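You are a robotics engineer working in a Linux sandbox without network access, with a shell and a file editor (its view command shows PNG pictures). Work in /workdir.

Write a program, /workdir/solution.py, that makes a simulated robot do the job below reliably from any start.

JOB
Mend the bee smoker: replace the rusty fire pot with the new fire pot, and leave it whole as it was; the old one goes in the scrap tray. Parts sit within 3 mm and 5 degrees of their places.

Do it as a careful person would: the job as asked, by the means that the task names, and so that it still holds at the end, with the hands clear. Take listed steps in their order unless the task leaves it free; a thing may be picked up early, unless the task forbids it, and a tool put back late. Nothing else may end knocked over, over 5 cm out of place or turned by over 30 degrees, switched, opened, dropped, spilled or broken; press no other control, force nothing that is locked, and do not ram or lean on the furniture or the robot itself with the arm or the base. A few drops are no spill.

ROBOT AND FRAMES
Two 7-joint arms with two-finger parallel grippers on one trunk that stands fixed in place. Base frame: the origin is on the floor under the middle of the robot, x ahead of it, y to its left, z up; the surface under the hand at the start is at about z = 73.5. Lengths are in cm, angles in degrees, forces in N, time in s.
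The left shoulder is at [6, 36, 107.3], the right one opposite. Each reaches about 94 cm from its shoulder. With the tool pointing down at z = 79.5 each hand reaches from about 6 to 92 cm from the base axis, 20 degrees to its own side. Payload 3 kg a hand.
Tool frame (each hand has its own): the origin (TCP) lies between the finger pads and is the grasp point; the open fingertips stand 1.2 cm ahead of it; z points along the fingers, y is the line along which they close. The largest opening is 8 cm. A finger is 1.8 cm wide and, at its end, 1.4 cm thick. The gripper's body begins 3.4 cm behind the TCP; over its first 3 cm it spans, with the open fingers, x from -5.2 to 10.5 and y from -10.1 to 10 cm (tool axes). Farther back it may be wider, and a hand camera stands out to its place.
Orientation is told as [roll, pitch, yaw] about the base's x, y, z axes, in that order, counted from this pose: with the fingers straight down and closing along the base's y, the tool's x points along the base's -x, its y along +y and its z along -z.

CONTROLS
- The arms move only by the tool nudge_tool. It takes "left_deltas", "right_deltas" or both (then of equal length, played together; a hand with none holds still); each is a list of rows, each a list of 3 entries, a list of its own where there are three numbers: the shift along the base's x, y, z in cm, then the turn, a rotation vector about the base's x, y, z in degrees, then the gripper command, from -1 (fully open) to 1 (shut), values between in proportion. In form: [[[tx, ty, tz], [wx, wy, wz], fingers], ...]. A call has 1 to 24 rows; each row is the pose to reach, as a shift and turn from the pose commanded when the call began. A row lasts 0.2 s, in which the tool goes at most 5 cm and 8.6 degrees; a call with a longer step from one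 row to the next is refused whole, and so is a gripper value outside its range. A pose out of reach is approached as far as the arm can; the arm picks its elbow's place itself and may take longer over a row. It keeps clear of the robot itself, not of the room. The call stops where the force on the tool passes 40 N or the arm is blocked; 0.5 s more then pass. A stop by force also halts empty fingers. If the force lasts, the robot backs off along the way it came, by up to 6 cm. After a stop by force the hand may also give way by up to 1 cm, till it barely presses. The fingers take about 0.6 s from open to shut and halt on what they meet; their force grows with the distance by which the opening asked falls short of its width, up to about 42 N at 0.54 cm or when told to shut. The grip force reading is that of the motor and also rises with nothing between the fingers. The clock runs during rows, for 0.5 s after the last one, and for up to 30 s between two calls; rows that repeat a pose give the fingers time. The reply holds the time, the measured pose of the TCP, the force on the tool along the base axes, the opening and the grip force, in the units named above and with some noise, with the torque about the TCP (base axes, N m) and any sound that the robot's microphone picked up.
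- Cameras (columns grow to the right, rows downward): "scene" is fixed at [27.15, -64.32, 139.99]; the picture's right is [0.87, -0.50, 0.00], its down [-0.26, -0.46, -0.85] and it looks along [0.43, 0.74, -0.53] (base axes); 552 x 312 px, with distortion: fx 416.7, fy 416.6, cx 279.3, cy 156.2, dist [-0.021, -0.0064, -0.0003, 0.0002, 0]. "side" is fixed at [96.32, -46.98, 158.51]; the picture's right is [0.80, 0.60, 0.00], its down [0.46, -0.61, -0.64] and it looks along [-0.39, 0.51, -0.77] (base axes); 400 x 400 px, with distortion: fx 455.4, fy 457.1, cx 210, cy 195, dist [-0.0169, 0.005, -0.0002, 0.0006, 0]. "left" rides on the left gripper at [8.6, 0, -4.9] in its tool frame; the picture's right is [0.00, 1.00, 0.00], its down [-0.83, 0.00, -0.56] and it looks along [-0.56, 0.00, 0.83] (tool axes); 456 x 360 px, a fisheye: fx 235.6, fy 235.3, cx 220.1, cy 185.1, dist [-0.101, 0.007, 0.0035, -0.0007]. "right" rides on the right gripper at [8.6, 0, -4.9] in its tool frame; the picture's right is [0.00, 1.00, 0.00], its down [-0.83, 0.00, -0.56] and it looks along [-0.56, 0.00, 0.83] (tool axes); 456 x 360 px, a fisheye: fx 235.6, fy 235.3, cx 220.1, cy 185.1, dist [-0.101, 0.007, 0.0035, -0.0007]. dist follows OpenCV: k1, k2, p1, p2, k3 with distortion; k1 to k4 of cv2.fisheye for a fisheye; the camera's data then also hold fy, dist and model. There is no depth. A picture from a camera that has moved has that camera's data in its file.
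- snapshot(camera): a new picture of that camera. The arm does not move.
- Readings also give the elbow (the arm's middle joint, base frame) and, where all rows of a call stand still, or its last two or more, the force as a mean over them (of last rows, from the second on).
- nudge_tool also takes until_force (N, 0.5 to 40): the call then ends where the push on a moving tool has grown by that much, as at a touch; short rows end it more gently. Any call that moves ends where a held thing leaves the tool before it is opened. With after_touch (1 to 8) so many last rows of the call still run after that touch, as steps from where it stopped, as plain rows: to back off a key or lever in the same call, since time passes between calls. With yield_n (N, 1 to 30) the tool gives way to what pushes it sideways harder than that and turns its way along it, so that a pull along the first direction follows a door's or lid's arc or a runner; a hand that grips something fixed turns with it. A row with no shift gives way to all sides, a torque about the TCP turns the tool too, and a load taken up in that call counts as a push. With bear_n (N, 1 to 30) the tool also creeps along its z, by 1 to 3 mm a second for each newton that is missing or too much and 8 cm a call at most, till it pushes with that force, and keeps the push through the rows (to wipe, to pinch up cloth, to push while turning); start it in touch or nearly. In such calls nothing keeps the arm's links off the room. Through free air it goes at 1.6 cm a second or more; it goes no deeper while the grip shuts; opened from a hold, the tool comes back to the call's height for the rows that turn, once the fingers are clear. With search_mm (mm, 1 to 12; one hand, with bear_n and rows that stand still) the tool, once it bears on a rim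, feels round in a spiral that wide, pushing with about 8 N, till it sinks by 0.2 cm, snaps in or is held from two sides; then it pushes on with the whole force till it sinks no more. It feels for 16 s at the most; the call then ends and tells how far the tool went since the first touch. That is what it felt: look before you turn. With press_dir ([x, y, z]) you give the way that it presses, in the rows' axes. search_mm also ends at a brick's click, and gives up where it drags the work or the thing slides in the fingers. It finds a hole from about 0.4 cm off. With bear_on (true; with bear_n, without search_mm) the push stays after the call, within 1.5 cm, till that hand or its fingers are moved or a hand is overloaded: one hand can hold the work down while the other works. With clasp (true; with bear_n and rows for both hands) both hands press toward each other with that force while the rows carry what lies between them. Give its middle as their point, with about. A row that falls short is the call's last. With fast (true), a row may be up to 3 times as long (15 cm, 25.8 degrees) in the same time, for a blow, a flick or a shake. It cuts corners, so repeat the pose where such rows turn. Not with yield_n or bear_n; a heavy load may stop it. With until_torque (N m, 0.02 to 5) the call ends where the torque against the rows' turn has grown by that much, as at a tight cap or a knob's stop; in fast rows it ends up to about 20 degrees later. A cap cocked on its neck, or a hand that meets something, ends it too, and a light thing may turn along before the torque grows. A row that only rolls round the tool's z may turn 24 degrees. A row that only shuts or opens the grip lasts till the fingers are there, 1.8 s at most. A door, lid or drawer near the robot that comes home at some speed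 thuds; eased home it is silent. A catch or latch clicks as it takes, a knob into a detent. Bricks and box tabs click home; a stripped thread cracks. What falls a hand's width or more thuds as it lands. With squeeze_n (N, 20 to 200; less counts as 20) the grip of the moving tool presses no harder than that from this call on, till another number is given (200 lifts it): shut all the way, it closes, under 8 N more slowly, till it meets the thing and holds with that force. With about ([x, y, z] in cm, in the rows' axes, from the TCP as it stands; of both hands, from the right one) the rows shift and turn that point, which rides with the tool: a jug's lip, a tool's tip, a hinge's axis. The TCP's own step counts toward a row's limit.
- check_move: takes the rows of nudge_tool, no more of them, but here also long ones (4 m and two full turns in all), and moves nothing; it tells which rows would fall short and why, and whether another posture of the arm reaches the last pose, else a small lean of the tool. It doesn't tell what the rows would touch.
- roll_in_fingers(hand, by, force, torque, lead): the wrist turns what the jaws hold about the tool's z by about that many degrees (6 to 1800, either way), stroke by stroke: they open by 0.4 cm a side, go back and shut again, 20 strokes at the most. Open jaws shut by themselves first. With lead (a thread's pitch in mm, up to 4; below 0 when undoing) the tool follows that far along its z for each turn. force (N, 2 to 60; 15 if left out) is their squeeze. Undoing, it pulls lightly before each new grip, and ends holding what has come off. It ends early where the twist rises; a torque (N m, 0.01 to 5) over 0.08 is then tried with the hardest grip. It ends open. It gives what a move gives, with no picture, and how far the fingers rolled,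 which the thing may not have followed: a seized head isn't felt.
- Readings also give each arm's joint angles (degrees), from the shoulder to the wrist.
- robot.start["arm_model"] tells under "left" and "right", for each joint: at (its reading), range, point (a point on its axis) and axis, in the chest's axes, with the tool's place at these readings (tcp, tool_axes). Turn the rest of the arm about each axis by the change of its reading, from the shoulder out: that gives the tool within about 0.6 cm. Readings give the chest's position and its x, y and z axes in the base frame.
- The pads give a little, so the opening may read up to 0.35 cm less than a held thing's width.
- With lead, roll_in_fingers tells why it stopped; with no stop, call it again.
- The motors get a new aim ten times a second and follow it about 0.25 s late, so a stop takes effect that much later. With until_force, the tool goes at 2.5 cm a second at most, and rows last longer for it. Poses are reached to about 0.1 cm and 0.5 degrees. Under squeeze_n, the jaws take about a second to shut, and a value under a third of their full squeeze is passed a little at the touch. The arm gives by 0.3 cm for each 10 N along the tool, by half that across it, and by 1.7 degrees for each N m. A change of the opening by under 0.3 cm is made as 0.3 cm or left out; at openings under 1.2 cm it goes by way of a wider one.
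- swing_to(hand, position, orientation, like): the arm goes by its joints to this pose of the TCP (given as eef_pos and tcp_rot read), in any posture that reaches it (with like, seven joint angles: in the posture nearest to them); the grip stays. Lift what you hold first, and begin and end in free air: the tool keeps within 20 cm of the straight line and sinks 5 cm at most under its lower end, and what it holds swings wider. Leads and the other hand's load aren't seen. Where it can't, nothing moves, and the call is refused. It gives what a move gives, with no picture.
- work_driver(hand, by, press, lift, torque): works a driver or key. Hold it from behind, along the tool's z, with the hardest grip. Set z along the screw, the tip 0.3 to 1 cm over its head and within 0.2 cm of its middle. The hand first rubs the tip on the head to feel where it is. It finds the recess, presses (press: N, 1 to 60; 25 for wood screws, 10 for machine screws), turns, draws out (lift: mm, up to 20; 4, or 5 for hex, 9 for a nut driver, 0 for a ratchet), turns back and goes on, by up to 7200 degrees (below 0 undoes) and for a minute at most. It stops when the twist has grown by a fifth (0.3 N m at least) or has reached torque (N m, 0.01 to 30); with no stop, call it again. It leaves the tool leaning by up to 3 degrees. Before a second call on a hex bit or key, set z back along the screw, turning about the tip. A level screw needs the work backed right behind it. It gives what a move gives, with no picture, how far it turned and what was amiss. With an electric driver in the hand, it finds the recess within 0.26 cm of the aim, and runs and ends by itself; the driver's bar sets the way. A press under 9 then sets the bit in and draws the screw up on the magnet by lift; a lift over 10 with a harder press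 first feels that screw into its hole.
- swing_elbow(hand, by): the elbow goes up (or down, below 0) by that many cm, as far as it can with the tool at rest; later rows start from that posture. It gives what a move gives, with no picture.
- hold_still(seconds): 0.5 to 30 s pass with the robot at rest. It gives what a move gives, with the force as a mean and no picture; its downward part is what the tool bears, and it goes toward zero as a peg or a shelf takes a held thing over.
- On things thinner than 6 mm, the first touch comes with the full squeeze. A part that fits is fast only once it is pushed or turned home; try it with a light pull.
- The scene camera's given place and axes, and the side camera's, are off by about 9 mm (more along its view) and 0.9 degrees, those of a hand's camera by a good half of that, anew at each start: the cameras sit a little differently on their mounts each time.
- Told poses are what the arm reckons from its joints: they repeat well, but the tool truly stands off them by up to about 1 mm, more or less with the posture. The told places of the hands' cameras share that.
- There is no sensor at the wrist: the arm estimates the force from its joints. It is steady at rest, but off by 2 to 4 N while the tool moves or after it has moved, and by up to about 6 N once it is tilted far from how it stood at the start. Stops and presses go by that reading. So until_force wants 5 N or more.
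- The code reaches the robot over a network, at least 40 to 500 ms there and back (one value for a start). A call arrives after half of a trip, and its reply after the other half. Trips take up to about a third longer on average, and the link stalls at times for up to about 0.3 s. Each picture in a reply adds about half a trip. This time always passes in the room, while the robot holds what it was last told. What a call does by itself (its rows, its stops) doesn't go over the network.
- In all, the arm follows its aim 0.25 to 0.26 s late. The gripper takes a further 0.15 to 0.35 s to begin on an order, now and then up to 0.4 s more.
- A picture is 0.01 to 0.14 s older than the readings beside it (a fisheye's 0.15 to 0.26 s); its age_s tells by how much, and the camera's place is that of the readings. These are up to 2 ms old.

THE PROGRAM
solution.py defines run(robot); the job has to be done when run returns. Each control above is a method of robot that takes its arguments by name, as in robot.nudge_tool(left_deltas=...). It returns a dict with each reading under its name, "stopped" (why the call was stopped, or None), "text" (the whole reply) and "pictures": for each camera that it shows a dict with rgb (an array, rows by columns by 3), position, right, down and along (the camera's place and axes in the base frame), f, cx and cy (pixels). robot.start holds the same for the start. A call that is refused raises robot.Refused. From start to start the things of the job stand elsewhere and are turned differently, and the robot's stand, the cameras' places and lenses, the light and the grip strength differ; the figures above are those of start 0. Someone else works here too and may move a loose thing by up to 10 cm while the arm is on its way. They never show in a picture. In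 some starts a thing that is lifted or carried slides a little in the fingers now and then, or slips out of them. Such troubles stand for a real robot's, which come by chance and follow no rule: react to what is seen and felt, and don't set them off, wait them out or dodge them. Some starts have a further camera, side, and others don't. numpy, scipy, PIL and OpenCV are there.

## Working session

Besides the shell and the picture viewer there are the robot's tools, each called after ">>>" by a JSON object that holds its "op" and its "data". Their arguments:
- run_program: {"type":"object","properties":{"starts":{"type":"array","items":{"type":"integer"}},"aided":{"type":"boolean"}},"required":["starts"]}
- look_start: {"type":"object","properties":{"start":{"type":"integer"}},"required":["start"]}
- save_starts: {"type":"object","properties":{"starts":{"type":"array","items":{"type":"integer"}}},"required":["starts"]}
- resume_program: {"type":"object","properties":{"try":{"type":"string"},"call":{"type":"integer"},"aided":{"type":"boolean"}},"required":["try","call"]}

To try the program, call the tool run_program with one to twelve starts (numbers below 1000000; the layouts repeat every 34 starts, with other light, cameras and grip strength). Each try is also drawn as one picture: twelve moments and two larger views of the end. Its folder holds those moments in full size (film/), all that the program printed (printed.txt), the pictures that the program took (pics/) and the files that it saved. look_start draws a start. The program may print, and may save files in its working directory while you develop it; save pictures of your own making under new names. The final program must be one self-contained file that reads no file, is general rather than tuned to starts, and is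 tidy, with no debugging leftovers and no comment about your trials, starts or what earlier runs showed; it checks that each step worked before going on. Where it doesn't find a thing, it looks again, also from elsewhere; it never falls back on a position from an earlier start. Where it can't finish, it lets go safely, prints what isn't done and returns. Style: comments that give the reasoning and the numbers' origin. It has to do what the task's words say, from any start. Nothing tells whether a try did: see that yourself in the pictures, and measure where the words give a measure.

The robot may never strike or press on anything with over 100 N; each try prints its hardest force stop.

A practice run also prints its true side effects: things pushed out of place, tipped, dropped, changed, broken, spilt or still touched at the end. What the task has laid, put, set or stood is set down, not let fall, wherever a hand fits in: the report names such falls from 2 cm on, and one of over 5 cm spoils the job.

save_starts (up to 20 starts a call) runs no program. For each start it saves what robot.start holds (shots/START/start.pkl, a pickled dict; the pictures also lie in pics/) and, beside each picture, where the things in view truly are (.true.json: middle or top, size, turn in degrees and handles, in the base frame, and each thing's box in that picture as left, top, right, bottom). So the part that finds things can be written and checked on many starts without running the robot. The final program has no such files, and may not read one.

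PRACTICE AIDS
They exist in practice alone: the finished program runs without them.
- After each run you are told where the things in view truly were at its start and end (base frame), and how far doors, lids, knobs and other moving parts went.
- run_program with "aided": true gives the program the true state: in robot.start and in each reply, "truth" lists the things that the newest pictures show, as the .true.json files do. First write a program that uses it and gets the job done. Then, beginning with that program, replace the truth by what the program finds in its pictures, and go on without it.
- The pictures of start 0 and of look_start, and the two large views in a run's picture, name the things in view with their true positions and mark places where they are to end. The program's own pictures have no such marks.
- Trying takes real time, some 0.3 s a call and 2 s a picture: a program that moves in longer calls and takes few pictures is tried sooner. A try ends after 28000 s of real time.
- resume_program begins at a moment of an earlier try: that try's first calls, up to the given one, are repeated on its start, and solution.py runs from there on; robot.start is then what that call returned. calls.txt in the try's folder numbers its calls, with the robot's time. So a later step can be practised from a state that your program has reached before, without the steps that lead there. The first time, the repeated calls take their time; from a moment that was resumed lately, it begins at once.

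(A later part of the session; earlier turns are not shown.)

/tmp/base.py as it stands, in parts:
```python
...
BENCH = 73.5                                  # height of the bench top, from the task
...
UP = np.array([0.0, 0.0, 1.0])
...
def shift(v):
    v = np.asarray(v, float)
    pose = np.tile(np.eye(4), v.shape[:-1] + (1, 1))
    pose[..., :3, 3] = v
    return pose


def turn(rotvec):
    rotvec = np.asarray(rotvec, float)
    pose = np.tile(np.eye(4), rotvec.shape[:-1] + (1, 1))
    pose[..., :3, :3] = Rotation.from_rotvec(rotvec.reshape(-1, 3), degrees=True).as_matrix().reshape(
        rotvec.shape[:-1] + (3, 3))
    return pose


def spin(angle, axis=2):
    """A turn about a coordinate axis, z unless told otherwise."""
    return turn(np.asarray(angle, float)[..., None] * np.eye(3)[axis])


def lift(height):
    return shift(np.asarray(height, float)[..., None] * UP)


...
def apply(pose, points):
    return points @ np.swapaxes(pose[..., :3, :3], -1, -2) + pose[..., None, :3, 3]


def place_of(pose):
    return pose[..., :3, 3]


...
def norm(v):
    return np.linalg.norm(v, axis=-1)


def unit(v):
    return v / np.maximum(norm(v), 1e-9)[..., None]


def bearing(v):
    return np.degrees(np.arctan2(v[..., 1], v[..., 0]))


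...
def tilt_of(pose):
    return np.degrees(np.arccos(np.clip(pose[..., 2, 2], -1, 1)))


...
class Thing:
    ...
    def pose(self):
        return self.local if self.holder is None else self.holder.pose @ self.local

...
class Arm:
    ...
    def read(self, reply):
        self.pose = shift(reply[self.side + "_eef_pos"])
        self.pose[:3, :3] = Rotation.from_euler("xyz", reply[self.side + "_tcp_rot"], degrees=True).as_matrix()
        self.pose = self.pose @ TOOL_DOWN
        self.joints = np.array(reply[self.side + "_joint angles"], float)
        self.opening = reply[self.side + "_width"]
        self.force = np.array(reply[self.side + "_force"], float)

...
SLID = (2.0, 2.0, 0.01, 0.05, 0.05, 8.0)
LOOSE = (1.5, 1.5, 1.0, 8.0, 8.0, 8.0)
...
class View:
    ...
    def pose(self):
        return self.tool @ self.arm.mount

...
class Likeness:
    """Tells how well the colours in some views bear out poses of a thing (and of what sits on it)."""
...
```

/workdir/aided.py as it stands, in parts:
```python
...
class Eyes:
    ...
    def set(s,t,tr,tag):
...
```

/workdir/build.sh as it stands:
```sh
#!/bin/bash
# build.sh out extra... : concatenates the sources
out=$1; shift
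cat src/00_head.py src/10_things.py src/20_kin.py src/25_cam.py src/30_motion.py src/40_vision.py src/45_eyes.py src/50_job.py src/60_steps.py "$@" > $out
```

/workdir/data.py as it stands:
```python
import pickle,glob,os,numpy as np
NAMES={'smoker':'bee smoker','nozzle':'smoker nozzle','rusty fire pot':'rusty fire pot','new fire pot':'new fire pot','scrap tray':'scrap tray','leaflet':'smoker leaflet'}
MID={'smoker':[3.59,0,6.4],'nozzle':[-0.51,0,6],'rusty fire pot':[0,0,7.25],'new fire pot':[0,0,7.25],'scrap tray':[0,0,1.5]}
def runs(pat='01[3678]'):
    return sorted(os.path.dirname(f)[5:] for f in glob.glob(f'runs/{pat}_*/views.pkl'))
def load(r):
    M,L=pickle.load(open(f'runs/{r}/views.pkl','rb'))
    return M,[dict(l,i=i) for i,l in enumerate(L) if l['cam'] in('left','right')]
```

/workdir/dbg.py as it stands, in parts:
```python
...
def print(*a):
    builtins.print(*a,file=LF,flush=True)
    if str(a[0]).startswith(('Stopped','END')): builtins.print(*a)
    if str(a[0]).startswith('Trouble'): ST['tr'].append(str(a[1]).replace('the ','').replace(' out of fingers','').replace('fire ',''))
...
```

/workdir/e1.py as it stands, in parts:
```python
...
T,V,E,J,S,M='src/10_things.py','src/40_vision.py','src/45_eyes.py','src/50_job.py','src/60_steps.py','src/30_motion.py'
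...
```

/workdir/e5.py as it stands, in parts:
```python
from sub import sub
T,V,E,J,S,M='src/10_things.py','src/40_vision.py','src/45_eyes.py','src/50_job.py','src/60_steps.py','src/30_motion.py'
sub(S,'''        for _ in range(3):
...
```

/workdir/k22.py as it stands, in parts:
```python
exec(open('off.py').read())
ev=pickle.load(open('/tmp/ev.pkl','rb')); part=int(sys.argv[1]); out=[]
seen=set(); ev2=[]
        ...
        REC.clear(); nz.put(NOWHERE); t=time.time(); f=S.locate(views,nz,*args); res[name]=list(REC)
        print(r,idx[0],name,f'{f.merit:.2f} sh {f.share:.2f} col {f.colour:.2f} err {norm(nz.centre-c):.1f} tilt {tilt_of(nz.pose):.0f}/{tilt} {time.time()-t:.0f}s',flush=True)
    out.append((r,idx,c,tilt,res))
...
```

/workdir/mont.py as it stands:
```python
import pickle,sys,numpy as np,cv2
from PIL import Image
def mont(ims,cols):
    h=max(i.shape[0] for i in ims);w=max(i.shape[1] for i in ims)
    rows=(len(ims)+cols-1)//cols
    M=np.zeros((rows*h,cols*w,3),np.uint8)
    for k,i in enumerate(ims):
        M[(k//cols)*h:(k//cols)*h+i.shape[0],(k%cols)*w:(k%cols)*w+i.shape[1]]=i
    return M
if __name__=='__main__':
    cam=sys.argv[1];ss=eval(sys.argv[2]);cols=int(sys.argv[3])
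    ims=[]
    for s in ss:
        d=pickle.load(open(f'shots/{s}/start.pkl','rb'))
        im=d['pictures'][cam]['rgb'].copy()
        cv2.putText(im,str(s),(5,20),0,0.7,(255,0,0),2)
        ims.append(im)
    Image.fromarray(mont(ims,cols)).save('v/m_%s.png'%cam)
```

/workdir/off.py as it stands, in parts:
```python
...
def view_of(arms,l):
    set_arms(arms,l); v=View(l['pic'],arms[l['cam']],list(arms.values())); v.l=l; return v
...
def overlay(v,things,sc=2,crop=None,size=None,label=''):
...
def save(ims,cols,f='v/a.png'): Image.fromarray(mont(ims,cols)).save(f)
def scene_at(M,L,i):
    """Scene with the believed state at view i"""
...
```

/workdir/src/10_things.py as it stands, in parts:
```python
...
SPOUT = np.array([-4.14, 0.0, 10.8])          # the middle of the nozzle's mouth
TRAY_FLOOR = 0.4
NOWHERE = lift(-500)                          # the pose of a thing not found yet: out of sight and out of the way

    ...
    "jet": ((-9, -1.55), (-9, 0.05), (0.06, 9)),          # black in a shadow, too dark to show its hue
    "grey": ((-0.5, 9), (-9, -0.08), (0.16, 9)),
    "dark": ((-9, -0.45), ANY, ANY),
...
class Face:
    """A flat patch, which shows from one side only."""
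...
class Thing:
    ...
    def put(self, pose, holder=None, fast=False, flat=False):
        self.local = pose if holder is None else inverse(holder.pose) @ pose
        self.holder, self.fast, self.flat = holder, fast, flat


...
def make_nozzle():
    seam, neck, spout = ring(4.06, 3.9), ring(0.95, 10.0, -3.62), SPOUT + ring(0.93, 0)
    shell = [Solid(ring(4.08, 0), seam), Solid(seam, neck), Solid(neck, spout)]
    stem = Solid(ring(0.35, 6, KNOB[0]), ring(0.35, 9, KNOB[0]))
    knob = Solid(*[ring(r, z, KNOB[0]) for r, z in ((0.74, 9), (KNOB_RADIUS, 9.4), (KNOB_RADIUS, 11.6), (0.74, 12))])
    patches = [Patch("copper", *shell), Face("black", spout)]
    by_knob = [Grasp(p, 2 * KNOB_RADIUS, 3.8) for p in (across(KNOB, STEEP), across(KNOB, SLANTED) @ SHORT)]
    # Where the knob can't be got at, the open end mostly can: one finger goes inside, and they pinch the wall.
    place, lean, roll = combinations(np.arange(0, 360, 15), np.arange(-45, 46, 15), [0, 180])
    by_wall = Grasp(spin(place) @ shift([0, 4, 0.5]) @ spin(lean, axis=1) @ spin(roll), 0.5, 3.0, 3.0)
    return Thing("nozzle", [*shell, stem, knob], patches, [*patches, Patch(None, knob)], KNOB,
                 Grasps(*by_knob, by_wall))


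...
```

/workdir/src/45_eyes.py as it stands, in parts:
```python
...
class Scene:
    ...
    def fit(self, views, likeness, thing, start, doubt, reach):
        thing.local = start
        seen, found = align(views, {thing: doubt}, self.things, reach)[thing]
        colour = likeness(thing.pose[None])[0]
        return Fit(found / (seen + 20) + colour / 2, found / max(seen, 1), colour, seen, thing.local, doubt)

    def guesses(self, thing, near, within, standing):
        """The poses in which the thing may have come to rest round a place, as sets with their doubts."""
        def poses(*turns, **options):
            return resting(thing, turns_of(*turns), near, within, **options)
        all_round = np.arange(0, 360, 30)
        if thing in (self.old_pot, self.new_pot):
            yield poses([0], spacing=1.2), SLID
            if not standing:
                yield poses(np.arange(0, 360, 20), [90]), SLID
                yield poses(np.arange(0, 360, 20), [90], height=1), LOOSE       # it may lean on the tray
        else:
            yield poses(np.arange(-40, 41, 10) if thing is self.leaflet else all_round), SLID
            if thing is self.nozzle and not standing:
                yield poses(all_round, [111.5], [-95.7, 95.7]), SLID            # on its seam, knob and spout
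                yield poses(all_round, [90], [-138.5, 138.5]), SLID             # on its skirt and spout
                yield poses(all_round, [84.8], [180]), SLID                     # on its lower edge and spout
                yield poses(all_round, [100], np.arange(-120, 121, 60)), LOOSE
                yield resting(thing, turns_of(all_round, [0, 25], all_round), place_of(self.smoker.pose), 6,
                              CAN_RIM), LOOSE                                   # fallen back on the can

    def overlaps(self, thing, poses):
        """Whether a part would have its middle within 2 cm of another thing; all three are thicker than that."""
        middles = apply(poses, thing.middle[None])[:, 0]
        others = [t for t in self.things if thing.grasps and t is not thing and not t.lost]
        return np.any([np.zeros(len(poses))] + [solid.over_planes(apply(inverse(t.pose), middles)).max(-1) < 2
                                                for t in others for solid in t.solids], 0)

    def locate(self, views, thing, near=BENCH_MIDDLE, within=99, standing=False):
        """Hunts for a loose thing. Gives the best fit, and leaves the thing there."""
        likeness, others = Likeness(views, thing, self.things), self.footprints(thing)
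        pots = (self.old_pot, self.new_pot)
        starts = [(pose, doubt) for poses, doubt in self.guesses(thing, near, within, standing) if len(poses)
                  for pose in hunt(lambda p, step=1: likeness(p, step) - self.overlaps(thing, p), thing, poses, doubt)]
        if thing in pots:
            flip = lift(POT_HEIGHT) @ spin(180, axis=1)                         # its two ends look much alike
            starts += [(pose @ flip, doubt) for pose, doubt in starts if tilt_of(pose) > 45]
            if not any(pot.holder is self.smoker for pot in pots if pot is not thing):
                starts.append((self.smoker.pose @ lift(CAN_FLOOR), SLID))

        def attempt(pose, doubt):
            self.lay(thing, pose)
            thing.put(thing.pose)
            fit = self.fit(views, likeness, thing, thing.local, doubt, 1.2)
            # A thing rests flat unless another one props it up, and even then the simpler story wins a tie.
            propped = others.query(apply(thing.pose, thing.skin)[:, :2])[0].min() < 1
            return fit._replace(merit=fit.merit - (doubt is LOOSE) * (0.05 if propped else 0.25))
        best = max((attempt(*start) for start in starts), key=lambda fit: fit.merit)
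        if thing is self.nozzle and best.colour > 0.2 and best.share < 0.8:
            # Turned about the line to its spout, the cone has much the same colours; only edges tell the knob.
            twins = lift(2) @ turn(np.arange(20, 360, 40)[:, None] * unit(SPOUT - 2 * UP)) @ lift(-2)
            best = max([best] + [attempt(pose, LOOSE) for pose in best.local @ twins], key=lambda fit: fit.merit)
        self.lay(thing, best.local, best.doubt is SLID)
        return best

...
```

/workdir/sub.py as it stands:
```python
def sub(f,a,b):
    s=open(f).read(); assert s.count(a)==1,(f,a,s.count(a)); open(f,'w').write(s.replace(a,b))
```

```bash
cd /workdir && export OMP_NUM_THREADS=1 OPENBLAS_NUM_THREADS=1 && cp -r src old/src_before_rests && python - <<'E'
exec(open('sub.py').read())
sub('src/10_things.py','''TRAY_FLOOR = 0.4
''','''# The tilts and rolls in which the nozzle can lie, from the faces of its hull: it rests on its spout, and on its
# seam and knob, on its skirt, or on its lower edge.
NOZZLE_RESTS = ((111.5, 95.7), (111.5, -95.7), (90, 138.5), (90, -138.5), (84.8, 180))
TRAY_FLOOR = 0.4
''')
sub('src/45_eyes.py','''                yield poses(all_round, [111.5], [-95.7, 95.7]), SLID            # on its seam, knob and spout
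                yield poses(all_round, [90], [-138.5, 138.5]), SLID             # on its skirt and spout
                yield poses(all_round, [84.8], [180]), SLID                     # on its lower edge and spout
''','''                for rests in (NOZZLE_RESTS[:2], NOZZLE_RESTS[2:]):
                    yield np.concatenate([poses(all_round, [tilt], [roll]) for tilt, roll in rests]), SLID
''')
sub('src/45_eyes.py','''        if thing in pots:
            flip''','''        if not thing.lost:
            starts.append((thing.pose, SLID if thing.flat else LOOSE))
        if thing in pots:
            flip''')
sub('src/45_eyes.py','''            propped = others.query(apply(thing.pose, thing.skin)[:, :2])[0].min() < 1
            return fit._replace(merit=fit.merit - (doubt is LOOSE) * (0.05 if propped else 0.25))
        best = max((attempt(*start) for start in starts), key=lambda fit: fit.merit)
        if thing is self.nozzle and best.colour > 0.2 and best.share < 0.8:
            # Turned about the line to its spout, the cone has much the same colours; only edges tell the knob.
            twins = lift(2) @ turn(np.arange(20, 360, 40)[:, None] * unit(SPOUT - 2 * UP)) @ lift(-2)
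            best = max([best] + [attempt(pose, LOOSE) for pose in best.local @ twins], key=lambda fit: fit.merit)
''','''            skin = apply(thing.pose, thing.skin)
            propped, sunk = others.query(skin[:, :2])[0].min() < 1, max(BENCH - skin[:, 2].min() - 0.3, 0)
            return fit._replace(merit=fit.merit - (doubt is LOOSE) * (0.05 if propped else 0.25) - 0.15 * sunk)
        best = max((attempt(*start) for start in starts), key=lambda fit: fit.merit)
        if thing is self.nozzle and best.colour > 0.2 and (best.share < 0.8 or best.doubt is LOOSE):
            best = max([best] + [attempt(*twin) for twin in self.twins(best.local)], key=lambda fit: fit.merit)
''')
sub('src/45_eyes.py','''    def overlaps(self, thing, poses):''','''    def twins(self, pose):
        """The nozzle turned about the line to its spout, which leaves the cone's colours much the same; only edges
        tell where the knob is. First in each way that it rests on the bench, then in any way."""
        line = np.array([2 * UP, SPOUT])
        foot, spout = apply(pose, line)
        for tilt, roll in NOZZLE_RESTS:
            rest = spin(tilt, axis=1) @ spin(roll) @ lift(-2)
            rest = spin(bearing(spout - foot) - bearing(apply(rest, line)[1])) @ rest
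            yield shift([*foot[:2], BENCH - apply(rest, self.nozzle.skin)[:, 2].min()]) @ rest, SLID
        for angle in range(20, 360, 40):
            yield pose @ lift(2) @ turn(angle * unit(SPOUT - 2 * UP)) @ lift(-2), LOOSE

    def overlaps(self, thing, poses):''')
E
cat > k24.py <<'E'
exec(open('off.py').read())
ev=pickle.load(open('/tmp/ev.pkl','rb')); part=int(sys.argv[1])
if len(sys.argv)>2: exec(sys.argv[2])
seen=set(); ev2=[]
for e in ev:
    k=(e[0],tuple(e[2]))
    if e[2][0]<20 or (k in seen and e[0].startswith('027')): continue
    seen.add(k); ev2.append(e)
for r,idx,c,tilt in ev2[part::2]:
    M,L=load(r); S,arms=scene_at(M,L,idx[0]); nz=S.nozzle
    ls=[l for l in L if l['i'] in idx]; V=[view_of(arms,l) for l in ls]; nz.put(NOWHERE); s=''; bad=0; t=time.time()
    f=S.locate(V[:2],nz); s+=f' far {f.merit:.2f} sh {f.share:.2f} col {f.colour:.2f} err {norm(nz.centre-c):.1f} tilt {tilt_of(nz.pose):.0f}'
    if f.merit<0.7: nz.put(NOWHERE)
    f=S.locate(V[2:],nz,np.array(c),20); s+=f' near {f.merit:.2f} sh {f.share:.2f} col {f.colour:.2f} err {norm(nz.centre-c):.1f} tilt {tilt_of(nz.pose):.0f}/{tilt} flat {nz.flat}'
    print(r,idx[0],s,f'{time.time()-t:.0f}s','BAD' if norm(nz.centre-c)>0.5 else '',flush=True)
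E
(python k24.py 0 > /tmp/o0.txt 2>&1 &); timeout 570 python k24.py 1 > /tmp/o1.txt 2>&1; sleep 10; sort /tmp/o0.txt /tmp/o1.txt
```

```text
022_start14 34  far 0.85 sh 0.84 col 0.23 err 0.2 tilt 0 near 0.98 sh 0.86 col 0.38 err 0.2 tilt 0/0 flat True 10s 
022_start16 16  far 0.82 sh 0.87 col 0.36 err 5.1 tilt 90 near 1.19 sh 0.92 col 0.72 err 0.1 tilt 111/112 flat True 12s 
022_start17 16  far 0.91 sh 0.80 col 0.57 err 1.1 tilt 22 near 0.93 sh 0.81 col 0.45 err 0.2 tilt 7/7 flat False 12s 
022_start31 34  far 1.19 sh 0.96 col 0.73 err 0.2 tilt 112 near 1.24 sh 0.89 col 0.86 err 0.2 tilt 112/112 flat True 9s 
026_start107 34  far 0.95 sh 0.88 col 0.35 err 0.2 tilt 0 near 1.07 sh 0.87 col 0.53 err 0.1 tilt 0/0 flat True 9s 
027_start110 16  far 1.18 sh 0.95 col 0.80 err 0.1 tilt 90 near 1.24 sh 0.94 col 0.78 err 0.2 tilt 90/90 flat True 9s 
027_start110 30  far 1.04 sh 0.84 col 0.70 err 0.1 tilt 112 near 1.24 sh 0.92 col 0.80 err 0.1 tilt 112/112 flat True 10s 
028_start102 18  far 1.11 sh 0.89 col 0.78 err 1.0 tilt 90 near 1.20 sh 0.87 col 0.84 err 0.2 tilt 112/112 flat True 10s 
028_start110 18  far 0.93 sh 0.68 col 0.76 err 5.3 tilt 111 near 1.13 sh 0.78 col 0.84 err 0.2 tilt 111/112 flat True 12s 
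028_start110 34  far 0.95 sh 0.70 col 0.72 err 2.3 tilt 111 near 1.21 sh 0.86 col 0.84 err 0.1 tilt 111/112 flat True 11s 
028_start110 44  far 0.96 sh 0.84 col 0.48 err 0.3 tilt 111 near 1.27 sh 0.93 col 0.83 err 0.2 tilt 111/112 flat True 10s 
028_start110 54  far 0.92 sh 0.78 col 0.50 err 0.3 tilt 111 near 1.23 sh 0.89 col 0.83 err 0.2 tilt 111/112 flat True 10s 
028_start113 18  far 1.18 sh 0.95 col 0.73 err 0.3 tilt 112 near 1.21 sh 0.87 col 0.83 err 0.2 tilt 111/112 flat True 9s 
028_start113 28  far 1.15 sh 0.93 col 0.70 err 0.2 tilt 111 near 1.27 sh 0.93 col 0.85 err 0.1 tilt 111/112 flat True 9s 
028_start128 18  far 1.12 sh 0.86 col 0.77 err 0.3 tilt 112 near 1.28 sh 0.96 col 0.83 err 0.1 tilt 112/112 flat True 10s 
031_start102 18  far 0.99 sh 0.82 col 0.70 err 1.2 tilt 90 near 1.18 sh 0.87 col 0.81 err 0.0 tilt 111/112 flat True 10s 
031_start102 62  far 0.90 sh 0.69 col 0.61 err 2.6 tilt 111 near 1.03 sh 0.74 col 0.71 err 0.2 tilt 112/112 flat True 12s 
031_start105 18  far 0.85 sh 0.73 col 0.43 err 0.2 tilt 111 near 1.15 sh 0.85 col 0.75 err 0.2 tilt 111/112 flat True 11s 
031_start105 36  far 0.93 sh 0.64 col 0.74 err 2.6 tilt 111 near 1.17 sh 0.87 col 0.76 err 0.1 tilt 111/112 flat True 11s 
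031_start107 18  far 1.08 sh 0.90 col 0.61 err 0.1 tilt 112 near 1.27 sh 0.93 col 0.85 err 0.1 tilt 112/112 flat True 9s 
031_start107 40  far 0.92 sh 0.82 col 0.40 err 0.1 tilt 0 near 1.03 sh 0.85 col 0.49 err 0.1 tilt 0/0 flat True 10s 
031_start110 18  far 1.07 sh 0.84 col 0.67 err 0.2 tilt 112 near 1.18 sh 0.89 col 0.75 err 0.2 tilt 112/112 flat True 11s 
031_start110 28  far 1.07 sh 0.87 col 0.65 err 0.2 tilt 111 near 1.21 sh 0.92 col 0.75 err 0.2 tilt 112/112 flat True 10s 
031_start112 18  far 0.95 sh 0.85 col 0.47 err 0.1 tilt 111 near 1.27 sh 0.92 col 0.85 err 0.1 tilt 112/112 flat True 10s 
031_start112 24  far 0.99 sh 0.86 col 0.54 err 0.2 tilt 111 near 1.24 sh 0.92 col 0.80 err 0.1 tilt 111/112 flat True 9s 
031_start115 18  far 0.98 sh 0.87 col 0.57 err 3.4 tilt 85 near 1.28 sh 0.95 col 0.85 err 0.1 tilt 112/112 flat True 9s 
031_start117 18  far 1.18 sh 0.94 col 0.77 err 0.3 tilt 111 near 1.27 sh 0.93 col 0.86 err 0.2 tilt 111/112 flat True 11s 
031_start117 34  far 1.17 sh 0.96 col 0.70 err 0.0 tilt 111 near 1.25 sh 0.90 col 0.86 err 0.1 tilt 111/112 flat True 11s 
031_start128 18  far 1.20 sh 0.98 col 0.79 err 0.5 tilt 112 near 1.26 sh 0.93 col 0.83 err 0.1 tilt 112/112 flat True 9s 
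033_start102 18  far 1.08 sh 0.89 col 0.66 err 0.4 tilt 85 near 1.09 sh 0.80 col 0.72 err 0.3 tilt 85/85 flat True 10s 
033_start102 32  far 0.94 sh 0.79 col 0.54 err 2.0 tilt 111 near 0.81 sh 0.72 col 0.31 err 0.3 tilt 85/85 flat True 12s 
033_start102 40  far 1.03 sh 0.85 col 0.59 err 0.3 tilt 111 near 1.20 sh 0.85 col 0.85 err 0.3 tilt 111/112 flat True 10s 
033_start102 50  far 1.08 sh 0.90 col 0.61 err 0.1 tilt 111 near 1.22 sh 0.87 col 0.85 err 0.2 tilt 111/112 flat True 12s 
033_start105 18  far 0.98 sh 0.92 col 0.38 err 0.1 tilt 90 near 0.93 sh 0.83 col 0.35 err 0.1 tilt 90/90 flat True 9s 
033_start105 24  far 0.92 sh 0.86 col 0.35 err 0.1 tilt 90 near 0.93 sh 0.84 col 0.33 err 0.1 tilt 90/90 flat True 9s 
033_start105 32  far 0.91 sh 0.85 col 0.35 err 0.1 tilt 90 near 0.95 sh 0.86 col 0.33 err 0.1 tilt 90/90 flat True 11s 
033_start105 40  far 0.91 sh 0.84 col 0.37 err 0.1 tilt 90 near 0.97 sh 0.80 col 0.47 err 0.1 tilt 90/90 flat True 12s 
033_start107 18  far 1.09 sh 0.88 col 0.68 err 0.2 tilt 111 near 1.22 sh 0.87 col 0.85 err 0.2 tilt 112/112 flat True 11s 
033_start107 32  far 1.10 sh 0.91 col 0.62 err 0.1 tilt 111 near 1.23 sh 0.89 col 0.84 err 0.1 tilt 112/112 flat True 12s 
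033_start117 18  far 1.20 sh 0.92 col 0.85 err 0.2 tilt 111 near 1.25 sh 0.90 col 0.85 err 0.1 tilt 111/112 flat True 9s 
033_start117 32  far 1.22 sh 0.99 col 0.74 err 0.2 tilt 111 near 1.25 sh 0.91 col 0.86 err 0.2 tilt 111/112 flat True 10s 
033_start117 38  far 1.14 sh 0.91 col 0.70 err 0.0 tilt 111 near 1.20 sh 0.87 col 0.81 err 0.1 tilt 111/112 flat True 12s 
033_start119 24  far 1.05 sh 0.92 col 0.52 err 0.1 tilt 111 near 1.16 sh 0.88 col 0.76 err 0.2 tilt 111/112 flat True 10s 
033_start119 31  far 1.04 sh 0.74 col 0.80 err 2.7 tilt 111 near 1.24 sh 0.90 col 0.84 err 0.2 tilt 112/112 flat True 10s 
033_start119 41  far 0.80 sh 0.72 col 0.34 err 0.4 tilt 85 near 0.83 sh 0.70 col 0.37 err 0.2 tilt 85/85 flat True 14s 
033_start119 47  far 0.78 sh 0.72 col 0.30 err 0.3 tilt 85 near 0.88 sh 0.74 col 0.40 err 0.2 tilt 85/85 flat True 12s 
033_start119 61  far 0.97 sh 0.86 col 0.49 err 0.2 tilt 111 near 1.26 sh 0.91 col 0.85 err 0.1 tilt 112/112 flat True 11s 
033_start119 75  far 1.08 sh 0.89 col 0.63 err 0.1 tilt 111 near 1.22 sh 0.88 col 0.85 err 0.1 tilt 111/112 flat True 11s 
033_start121 18  far 1.05 sh 0.85 col 0.66 err 0.2 tilt 112 near 1.18 sh 0.85 col 0.82 err 0.1 tilt 112/112 flat True 11s 
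033_start121 32  far 0.98 sh 0.81 col 0.55 err 0.1 tilt 111 near 1.23 sh 0.89 col 0.85 err 0.1 tilt 112/112 flat True 11s 
033_start122 18  far 0.92 sh 0.92 col 0.40 err 0.2 tilt 111 near 1.19 sh 0.84 col 0.85 err 0.2 tilt 111/112 flat True 11s 
033_start122 28  far 1.07 sh 0.91 col 0.60 err 0.2 tilt 112 near 1.18 sh 0.88 col 0.78 err 0.2 tilt 111/112 flat True 9s 
033_start123 16  far 1.10 sh 0.91 col 0.62 err 0.1 tilt 112 near 1.24 sh 0.89 col 0.85 err 0.2 tilt 112/112 flat True 10s 
033_start123 26  far 1.04 sh 0.86 col 0.61 err 0.1 tilt 111 near 1.27 sh 0.92 col 0.86 err 0.2 tilt 112/112 flat True 12s 
```

```bash
cd /workdir && export OMP_NUM_THREADS=1 OPENBLAS_NUM_THREADS=1 && cat > k25.py <<'E'
exec(open('off.py').read())
rows=[]
for r in runs('02[67]')+runs('033'):
    M,L=load(r)
    for i in range(10,len(L),5):
        if 'state' not in L[i]: continue
        S,arms=scene_at(M,L,i); nz=S.nozzle; tr=L[i]['truth'].get('smoker nozzle')
        if nz.lost or tr is None or norm(nz.centre-tr['centre'])>0.5: continue
        v=view_of(arms,L[i]); st=nz.local; nz.fast=False
        lk=Likeness([v],nz,S.things)
        f=S.fit([v],lk,nz,st,np.array(SLID)/10,0.25)
        if f.seen<40: continue
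        o=[f.share,f.colour]
        for col in('black','hollow','dark'):
            nz.patches[1].colour=col; lk=Likeness([v],nz,S.things); o.append(lk(nz.pose[None])[0]); o.append(S.fit([v],lk,nz,nz.local,np.array(SLID)/100,0.1).share)
        lk.patches=lk.patches[:1]; o.append(lk(nz.pose[None])[0])
        rows.append([nz.fallen,norm(nz.centre-place_of(v.pose))]+o)
rows=np.array(rows,float)
for fallen in(0,1):
    for lo,hi in((0,25),(25,45),(45,200)):
        m=(rows[:,0]==fallen)&(rows[:,1]>lo)&(rows[:,1]<hi)
        if m.sum(): print(fallen,lo,hi,m.sum(),'median',np.median(rows[m,2:],0),'10%',np.percentile(rows[m,2:],10,axis=0))
E
python k25.py
```

```text
0 0 25 75 median [0.71 0.39 0.39 0.71 0.53 0.71 0.53 0.68 0.39] 10% [ 0.15 -0.11 -0.11  0.15 -0.11  0.16 -0.11  0.15 -0.11]
0 25 45 52 median [0.86 0.5  0.5  0.86 0.76 0.88 0.83 0.87 0.82] 10% [0.75 0.15 0.15 0.73 0.43 0.77 0.61 0.77 0.59]
0 45 200 87 median [0.87 0.52 0.52 0.86 0.69 0.9  0.8  0.9  0.83] 10% [0.79 0.2  0.2  0.79 0.37 0.8  0.54 0.82 0.67]
1 0 25 7 median [0.69 0.73 0.73 0.69 0.73 0.69 0.73 0.69 0.73] 10% [0.59 0.37 0.37 0.59 0.6  0.57 0.6  0.54 0.34]
1 25 45 23 median [0.93 0.84 0.84 0.92 0.84 0.93 0.85 0.92 0.84] 10% [0.88 0.75 0.75 0.87 0.79 0.88 0.8  0.88 0.8 ]
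1 45 200 12 median [0.94 0.77 0.77 0.94 0.77 0.94 0.77 0.94 0.77] 10% [0.88 0.71 0.71 0.88 0.71 0.88 0.71 0.88 0.71]
```

```bash
cd /workdir && export OMP_NUM_THREADS=1 OPENBLAS_NUM_THREADS=1 && python - <<'E'
exec(open('sub.py').read())
sub('src/10_things.py','Face("black", spout)','Face("hollow", spout)')
E
(python k24.py 0 > /tmp/p0.txt 2>&1 &); timeout 570 python k24.py 1 > /tmp/p1.txt 2>&1; sleep 10; sort /tmp/p0.txt /tmp/p1.txt | awk '{ if ($10>0.5 || $14<1.1 || $20>0.3) print }'; cat /tmp/p?.txt | wc -l; head -30 s1.py s2.py
```

```text
022_start16 16  far 0.75 sh 0.81 col 0.31 err 4.5 tilt 90 near 1.19 sh 0.92 col 0.72 err 0.1 tilt 111/112 flat True 7s 
022_start17 16  far 0.92 sh 0.81 col 0.56 err 1.2 tilt 23 near 1.00 sh 0.80 col 0.61 err 0.2 tilt 7/7 flat False 8s 
028_start102 18  far 1.11 sh 0.89 col 0.78 err 1.0 tilt 90 near 1.20 sh 0.87 col 0.84 err 0.2 tilt 112/112 flat True 7s 
031_start102 18  far 0.99 sh 0.82 col 0.70 err 1.2 tilt 90 near 1.18 sh 0.87 col 0.81 err 0.0 tilt 111/112 flat True 6s 
031_start102 62  far 0.96 sh 0.78 col 0.57 err 0.3 tilt 112 near 1.04 sh 0.75 col 0.71 err 0.2 tilt 112/112 flat True 9s 
031_start112 18  far 1.02 sh 0.88 col 0.54 err 0.8 tilt 90 near 1.27 sh 0.92 col 0.85 err 0.1 tilt 112/112 flat True 6s 
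031_start115 18  far 0.96 sh 0.85 col 0.56 err 2.0 tilt 112 near 1.28 sh 0.95 col 0.85 err 0.1 tilt 112/112 flat True 6s 
033_start102 18  far 1.03 sh 0.81 col 0.71 err 0.9 tilt 90 near 1.17 sh 0.94 col 0.75 err 0.1 tilt 84/85 flat False 8s 
033_start102 32  far 1.03 sh 0.81 col 0.64 err 0.4 tilt 85 near 0.99 sh 0.76 col 0.58 err 0.3 tilt 85/85 flat True 7s 
033_start105 18  far 1.04 sh 0.95 col 0.46 err 0.1 tilt 90 near 1.08 sh 0.86 col 0.59 err 0.1 tilt 90/90 flat True 6s 
033_start105 24  far 0.82 sh 0.64 col 0.57 err 6.9 tilt 90 near 0.81 sh 0.49 col 0.75 err 7.0 tilt 111/90 flat True 9s BAD
033_start107 32  far 1.05 sh 0.83 col 0.65 err 0.8 tilt 90 near 1.23 sh 0.89 col 0.84 err 0.1 tilt 112/112 flat True 6s 
033_start119 41  far 0.95 sh 0.72 col 0.63 err 0.4 tilt 85 near 0.95 sh 0.63 col 0.74 err 0.6 tilt 90/85 flat True 8s BAD
033_start119 47  far 0.98 sh 0.76 col 0.62 err 0.4 tilt 85 near 0.97 sh 0.74 col 0.57 err 0.2 tilt 85/85 flat True 8s 
033_start119 61  far 1.01 sh 0.81 col 0.64 err 0.8 tilt 90 near 1.26 sh 0.91 col 0.85 err 0.1 tilt 112/112 flat True 6s 
54
==> s1.py <==
exec(open('off.py').read())
mounts=pickle.load(open('mounts.pkl','rb')); ims=[]
def survey(r,verbose=True):
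    M,L=load(r); arms=make_arms(M,L); S=Scene(); tr=first_truth(L); out=r
    V=[view_of(arms,l) for l in L if l['tag'] in('start','standby')]
    f=S.locate(V,S.smoker); out+=f' first {f.merit:.2f}/{f.share:.2f}'
    V=[view_of(arms,l) for l in L if l['tag'] in('start','standby','calib')]
    mo={a:MOUNTED for a in arms.values()}
    align(V,{S.smoker:SLID,**mo},S.things,1.5)
    for t in (S.leaflet,S.tray,S.new_pot):
        f=S.locate(V,t); o=[g.merit for g in S.fits if norm(place_of(g.local)-place_of(f.local))>3 and (t is not S.tray)]
        out+=f' | {t.name[:7]} {f.merit:.2f}/{f.share:.2f} ({max(o,default=0):.2f})'
    ta=align(V,{S.smoker:SLID,S.tray:SLID,S.new_pot:SLID,S.leaflet:SLID,**mo},S.things,0.4)
    for t in (S.smoker,S.leaflet,S.tray,S.new_pot):
        if NAMES[t.name] in tr:
            P=true_pose(t.name,tr[NAMES[t.name]]); out+=f' {norm(place_of(P)-place_of(t.pose)):.2f}'
    e=[np.r_[place_of(d),rotvec_between(np.eye(4),d)]-mounts[r][6*k:6*k+6] for k,s in enumerate(('left','right')) for d in [inverse(L[0]['arms'][s]['mount'])@arms[s].mount]]
    out+=f' m{np.abs(e)[:,:3].max():.2f}/{np.abs(e)[:,3:].max():.2f}'
    S.map_bench(V)
    im=np.zeros((220,310,3),np.uint8)
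    for x,y in S.bench.data: cv2.circle(im,(int(155-2.5*y),int(280-2.5*x)),3,(255,255,255),-1)
    for t in S.things:
        for x,y,z in apply(t.pose,t.skin)[::9]: cv2.circle(im,(int(155-2.5*y),int(280-2.5*x)),1,(255,100,0),-1)
    ims.append(im)
    return out
for r in runs(sys.argv[1]):
    t0=time.time(); print(survey(r),round(time.time()-t0),flush=True)
save(ims,5,sys.argv[2])

==> s2.py <==
exec(open('off.py').read())
mounts=pickle.load(open('mounts.pkl','rb')); ims=[]
for r in ['016_start32','017_start3','017_start5','016_start31','017_start1']:
    M,L=load(r); arms=make_arms(M,L); S=Scene(); tr=first_truth(L)
    for k,s in enumerate(('left','right')): arms[s].mount=nudged(arms[s].mount,arms[s].mount,mounts[r][6*k:6*k+6])
    V=[view_of(arms,l) for l in L if l['tag'] in('start','standby','calib')]
    for t in (S.smoker,S.leaflet,S.tray,S.new_pot): S.locate(V,t)
    print(r,tr['new fire pot']['centre'],S.leaflet.pose[:3,3])
    for f in S.fits: print('  ',round(f.merit,2),round(f.share,2),f.seen,apply(f.local,S.new_pot.middle[None])[0],round(tilt_of(f.local)))
```

```bash
cd /workdir && export OMP_NUM_THREADS=1 OPENBLAS_NUM_THREADS=1 && python - <<'E'
exec(open('sub.py').read())
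sub('src/10_things.py','Face("hollow", spout)','Face("soot", spout)')
sub('src/10_things.py','''    "grey": (''','''    "soot": ((-9, -0.7), (-9, 0.12), (0.04, 9)),
    "grey": (''')
E
(python k24.py 0 > /tmp/p0.txt 2>&1 &); timeout 570 python k24.py 1 > /tmp/p1.txt 2>&1; sleep 10; sort /tmp/p0.txt /tmp/p1.txt | awk '{ if ($10>0.5 || $14<1.1 || $20>0.3) print }'; cat /tmp/p?.txt | wc -l; sed -i "s/('black','hollow','dark')/('black','hollow','soot')/" k25.py; python k25.py
```

```text
022_start14 34  far 1.01 sh 0.92 col 0.41 err 0.2 tilt 0 near 1.09 sh 0.87 col 0.58 err 0.2 tilt 0/0 flat True 5s 
022_start16 16  far 0.82 sh 0.87 col 0.36 err 5.1 tilt 90 near 1.19 sh 0.92 col 0.72 err 0.1 tilt 111/112 flat True 7s 
022_start17 16  far 0.90 sh 0.80 col 0.57 err 1.1 tilt 22 near 1.00 sh 0.81 col 0.58 err 0.2 tilt 7/7 flat False 9s 
028_start102 18  far 1.11 sh 0.89 col 0.78 err 1.0 tilt 90 near 1.20 sh 0.87 col 0.84 err 0.2 tilt 112/112 flat True 7s 
028_start110 18  far 0.92 sh 0.67 col 0.76 err 5.3 tilt 111 near 1.13 sh 0.78 col 0.84 err 0.2 tilt 111/112 flat True 9s 
028_start110 34  far 0.95 sh 0.70 col 0.72 err 2.3 tilt 111 near 1.21 sh 0.86 col 0.84 err 0.1 tilt 111/112 flat True 7s 
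031_start102 18  far 0.99 sh 0.82 col 0.70 err 1.2 tilt 90 near 1.18 sh 0.87 col 0.81 err 0.0 tilt 111/112 flat True 6s 
031_start102 62  far 0.90 sh 0.69 col 0.61 err 2.6 tilt 111 near 1.03 sh 0.74 col 0.71 err 0.2 tilt 112/112 flat True 9s 
031_start115 18  far 0.98 sh 0.87 col 0.57 err 3.4 tilt 85 near 1.28 sh 0.95 col 0.85 err 0.1 tilt 112/112 flat True 6s 
033_start102 32  far 0.94 sh 0.79 col 0.54 err 2.0 tilt 111 near 0.81 sh 0.72 col 0.31 err 0.3 tilt 85/85 flat True 8s 
033_start105 18  far 0.98 sh 0.92 col 0.38 err 0.1 tilt 90 near 1.01 sh 0.85 col 0.45 err 0.1 tilt 90/90 flat True 6s 
033_start105 24  far 0.92 sh 0.86 col 0.35 err 0.1 tilt 90 near 1.03 sh 0.87 col 0.46 err 0.1 tilt 90/90 flat True 6s 
033_start105 32  far 0.91 sh 0.85 col 0.35 err 0.1 tilt 90 near 1.03 sh 0.88 col 0.44 err 0.1 tilt 90/90 flat True 7s 
033_start105 40  far 0.91 sh 0.84 col 0.37 err 0.1 tilt 90 near 1.02 sh 0.82 col 0.53 err 0.1 tilt 90/90 flat True 8s 
033_start119 31  far 1.04 sh 0.74 col 0.80 err 2.7 tilt 111 near 1.24 sh 0.90 col 0.84 err 0.2 tilt 112/112 flat True 8s 
033_start119 41  far 0.83 sh 0.71 col 0.41 err 0.4 tilt 85 near 0.87 sh 0.61 col 0.62 err 0.6 tilt 90/85 flat True 10s BAD
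033_start119 47  far 0.90 sh 0.75 col 0.48 err 0.4 tilt 85 near 0.93 sh 0.73 col 0.52 err 0.2 tilt 85/85 flat True 9s 
54
0 0 25 75 median [0.71 0.52 0.39 0.71 0.53 0.71 0.52 0.71 0.39] 10% [ 0.15 -0.11 -0.11  0.15 -0.11  0.16 -0.11  0.15 -0.11]
0 25 45 52 median [0.88 0.7  0.5  0.86 0.76 0.88 0.7  0.88 0.82] 10% [0.78 0.4  0.15 0.73 0.43 0.77 0.4  0.78 0.59]
0 45 200 87 median [0.88 0.59 0.51 0.86 0.69 0.9  0.59 0.88 0.83] 10% [0.81 0.33 0.2  0.79 0.37 0.8  0.33 0.81 0.67]
1 0 25 7 median [0.69 0.73 0.73 0.69 0.73 0.69 0.73 0.69 0.73] 10% [0.59 0.43 0.37 0.59 0.6  0.57 0.43 0.59 0.34]
1 25 45 23 median [0.93 0.84 0.84 0.92 0.84 0.93 0.84 0.92 0.84] 10% [0.88 0.75 0.75 0.87 0.79 0.88 0.75 0.88 0.8 ]
1 45 200 12 median [0.94 0.77 0.77 0.94 0.77 0.94 0.77 0.94 0.77] 10% [0.88 0.71 0.71 0.88 0.71 0.88 0.71 0.88 0.71]
```

```bash
cd /workdir && export OMP_NUM_THREADS=1 OPENBLAS_NUM_THREADS=1 && python - <<'E'
exec(open('sub.py').read())
sub('src/45_eyes.py','''            # A thing rests flat unless another one props it up, and even then the simpler story wins a tie.
            skin = apply(thing.pose, thing.skin)
            propped, sunk = others.query(skin[:, :2])[0].min() < 1, max(BENCH - skin[:, 2].min() - 0.3, 0)
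            return fit._replace(merit=fit.merit - (doubt is LOOSE) * (0.05 if propped else 0.25) - 0.15 * sunk)
''','''            # A thing touches the bench unless another one props it up, and a known way to rest wins a near tie.
            skin = apply(thing.pose, thing.skin)
            propped, height = others.query(skin[:, :2])[0].min() < 1, skin[:, 2].min() - BENCH
            odd = 0.15 * max(-height, 0 if propped else height) + (doubt is LOOSE) * (0.03 if propped else 0.08)
            return fit._replace(merit=fit.merit - odd)
''')
E
cat > k26.py <<'E'
exec(open('off.py').read())
ims=[]
for r,idx,c in(('033_start119',[41,42,43,44],[41.4,-7,77.5]),('033_start102',[32,33,34,35],[60.1,-3.1,77.5]),('033_start102',[18,19,20,21],[72.2,1.4,77.5])):
    M,L=load(r); S,arms=scene_at(M,L,idx[0]); nz=S.nozzle
    V=[view_of(arms,L[i]) for i in idx]; nz.put(NOWHERE)
    S.locate(V[:2],nz); f=S.locate(V[2:],nz,np.array(c),20)
    up=nz.pose[2,:3]
    print(r,f.merit,f.share,f.colour,nz.flat,tilt_of(nz.pose),'roll',np.degrees(np.arctan2(up[1],-up[0])),nz.centre-c)
    ims+=[overlay(v,[nz],3,(nz.centre,11),380) for v in V]
save(ims,4)
E
python k26.py
```

```text
033_start119 0.9787546709999572 0.9 0.4845215602377028 False 84.79740905362665 roll 167.20070695724826 [ 0.05 -0.04  0.12]
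033_start102 0.8351218679244065 0.8461538461538461 0.29492343862981973 False 85.20370325247286 roll -166.58525121217917 [-0.04  0.05  0.07]
033_start102 1.1026207733712252 0.8138297872340425 0.7340877005886042 True 84.67761660655148 roll -179.9347002609028 [-0.06 -0.09  0.21]
```

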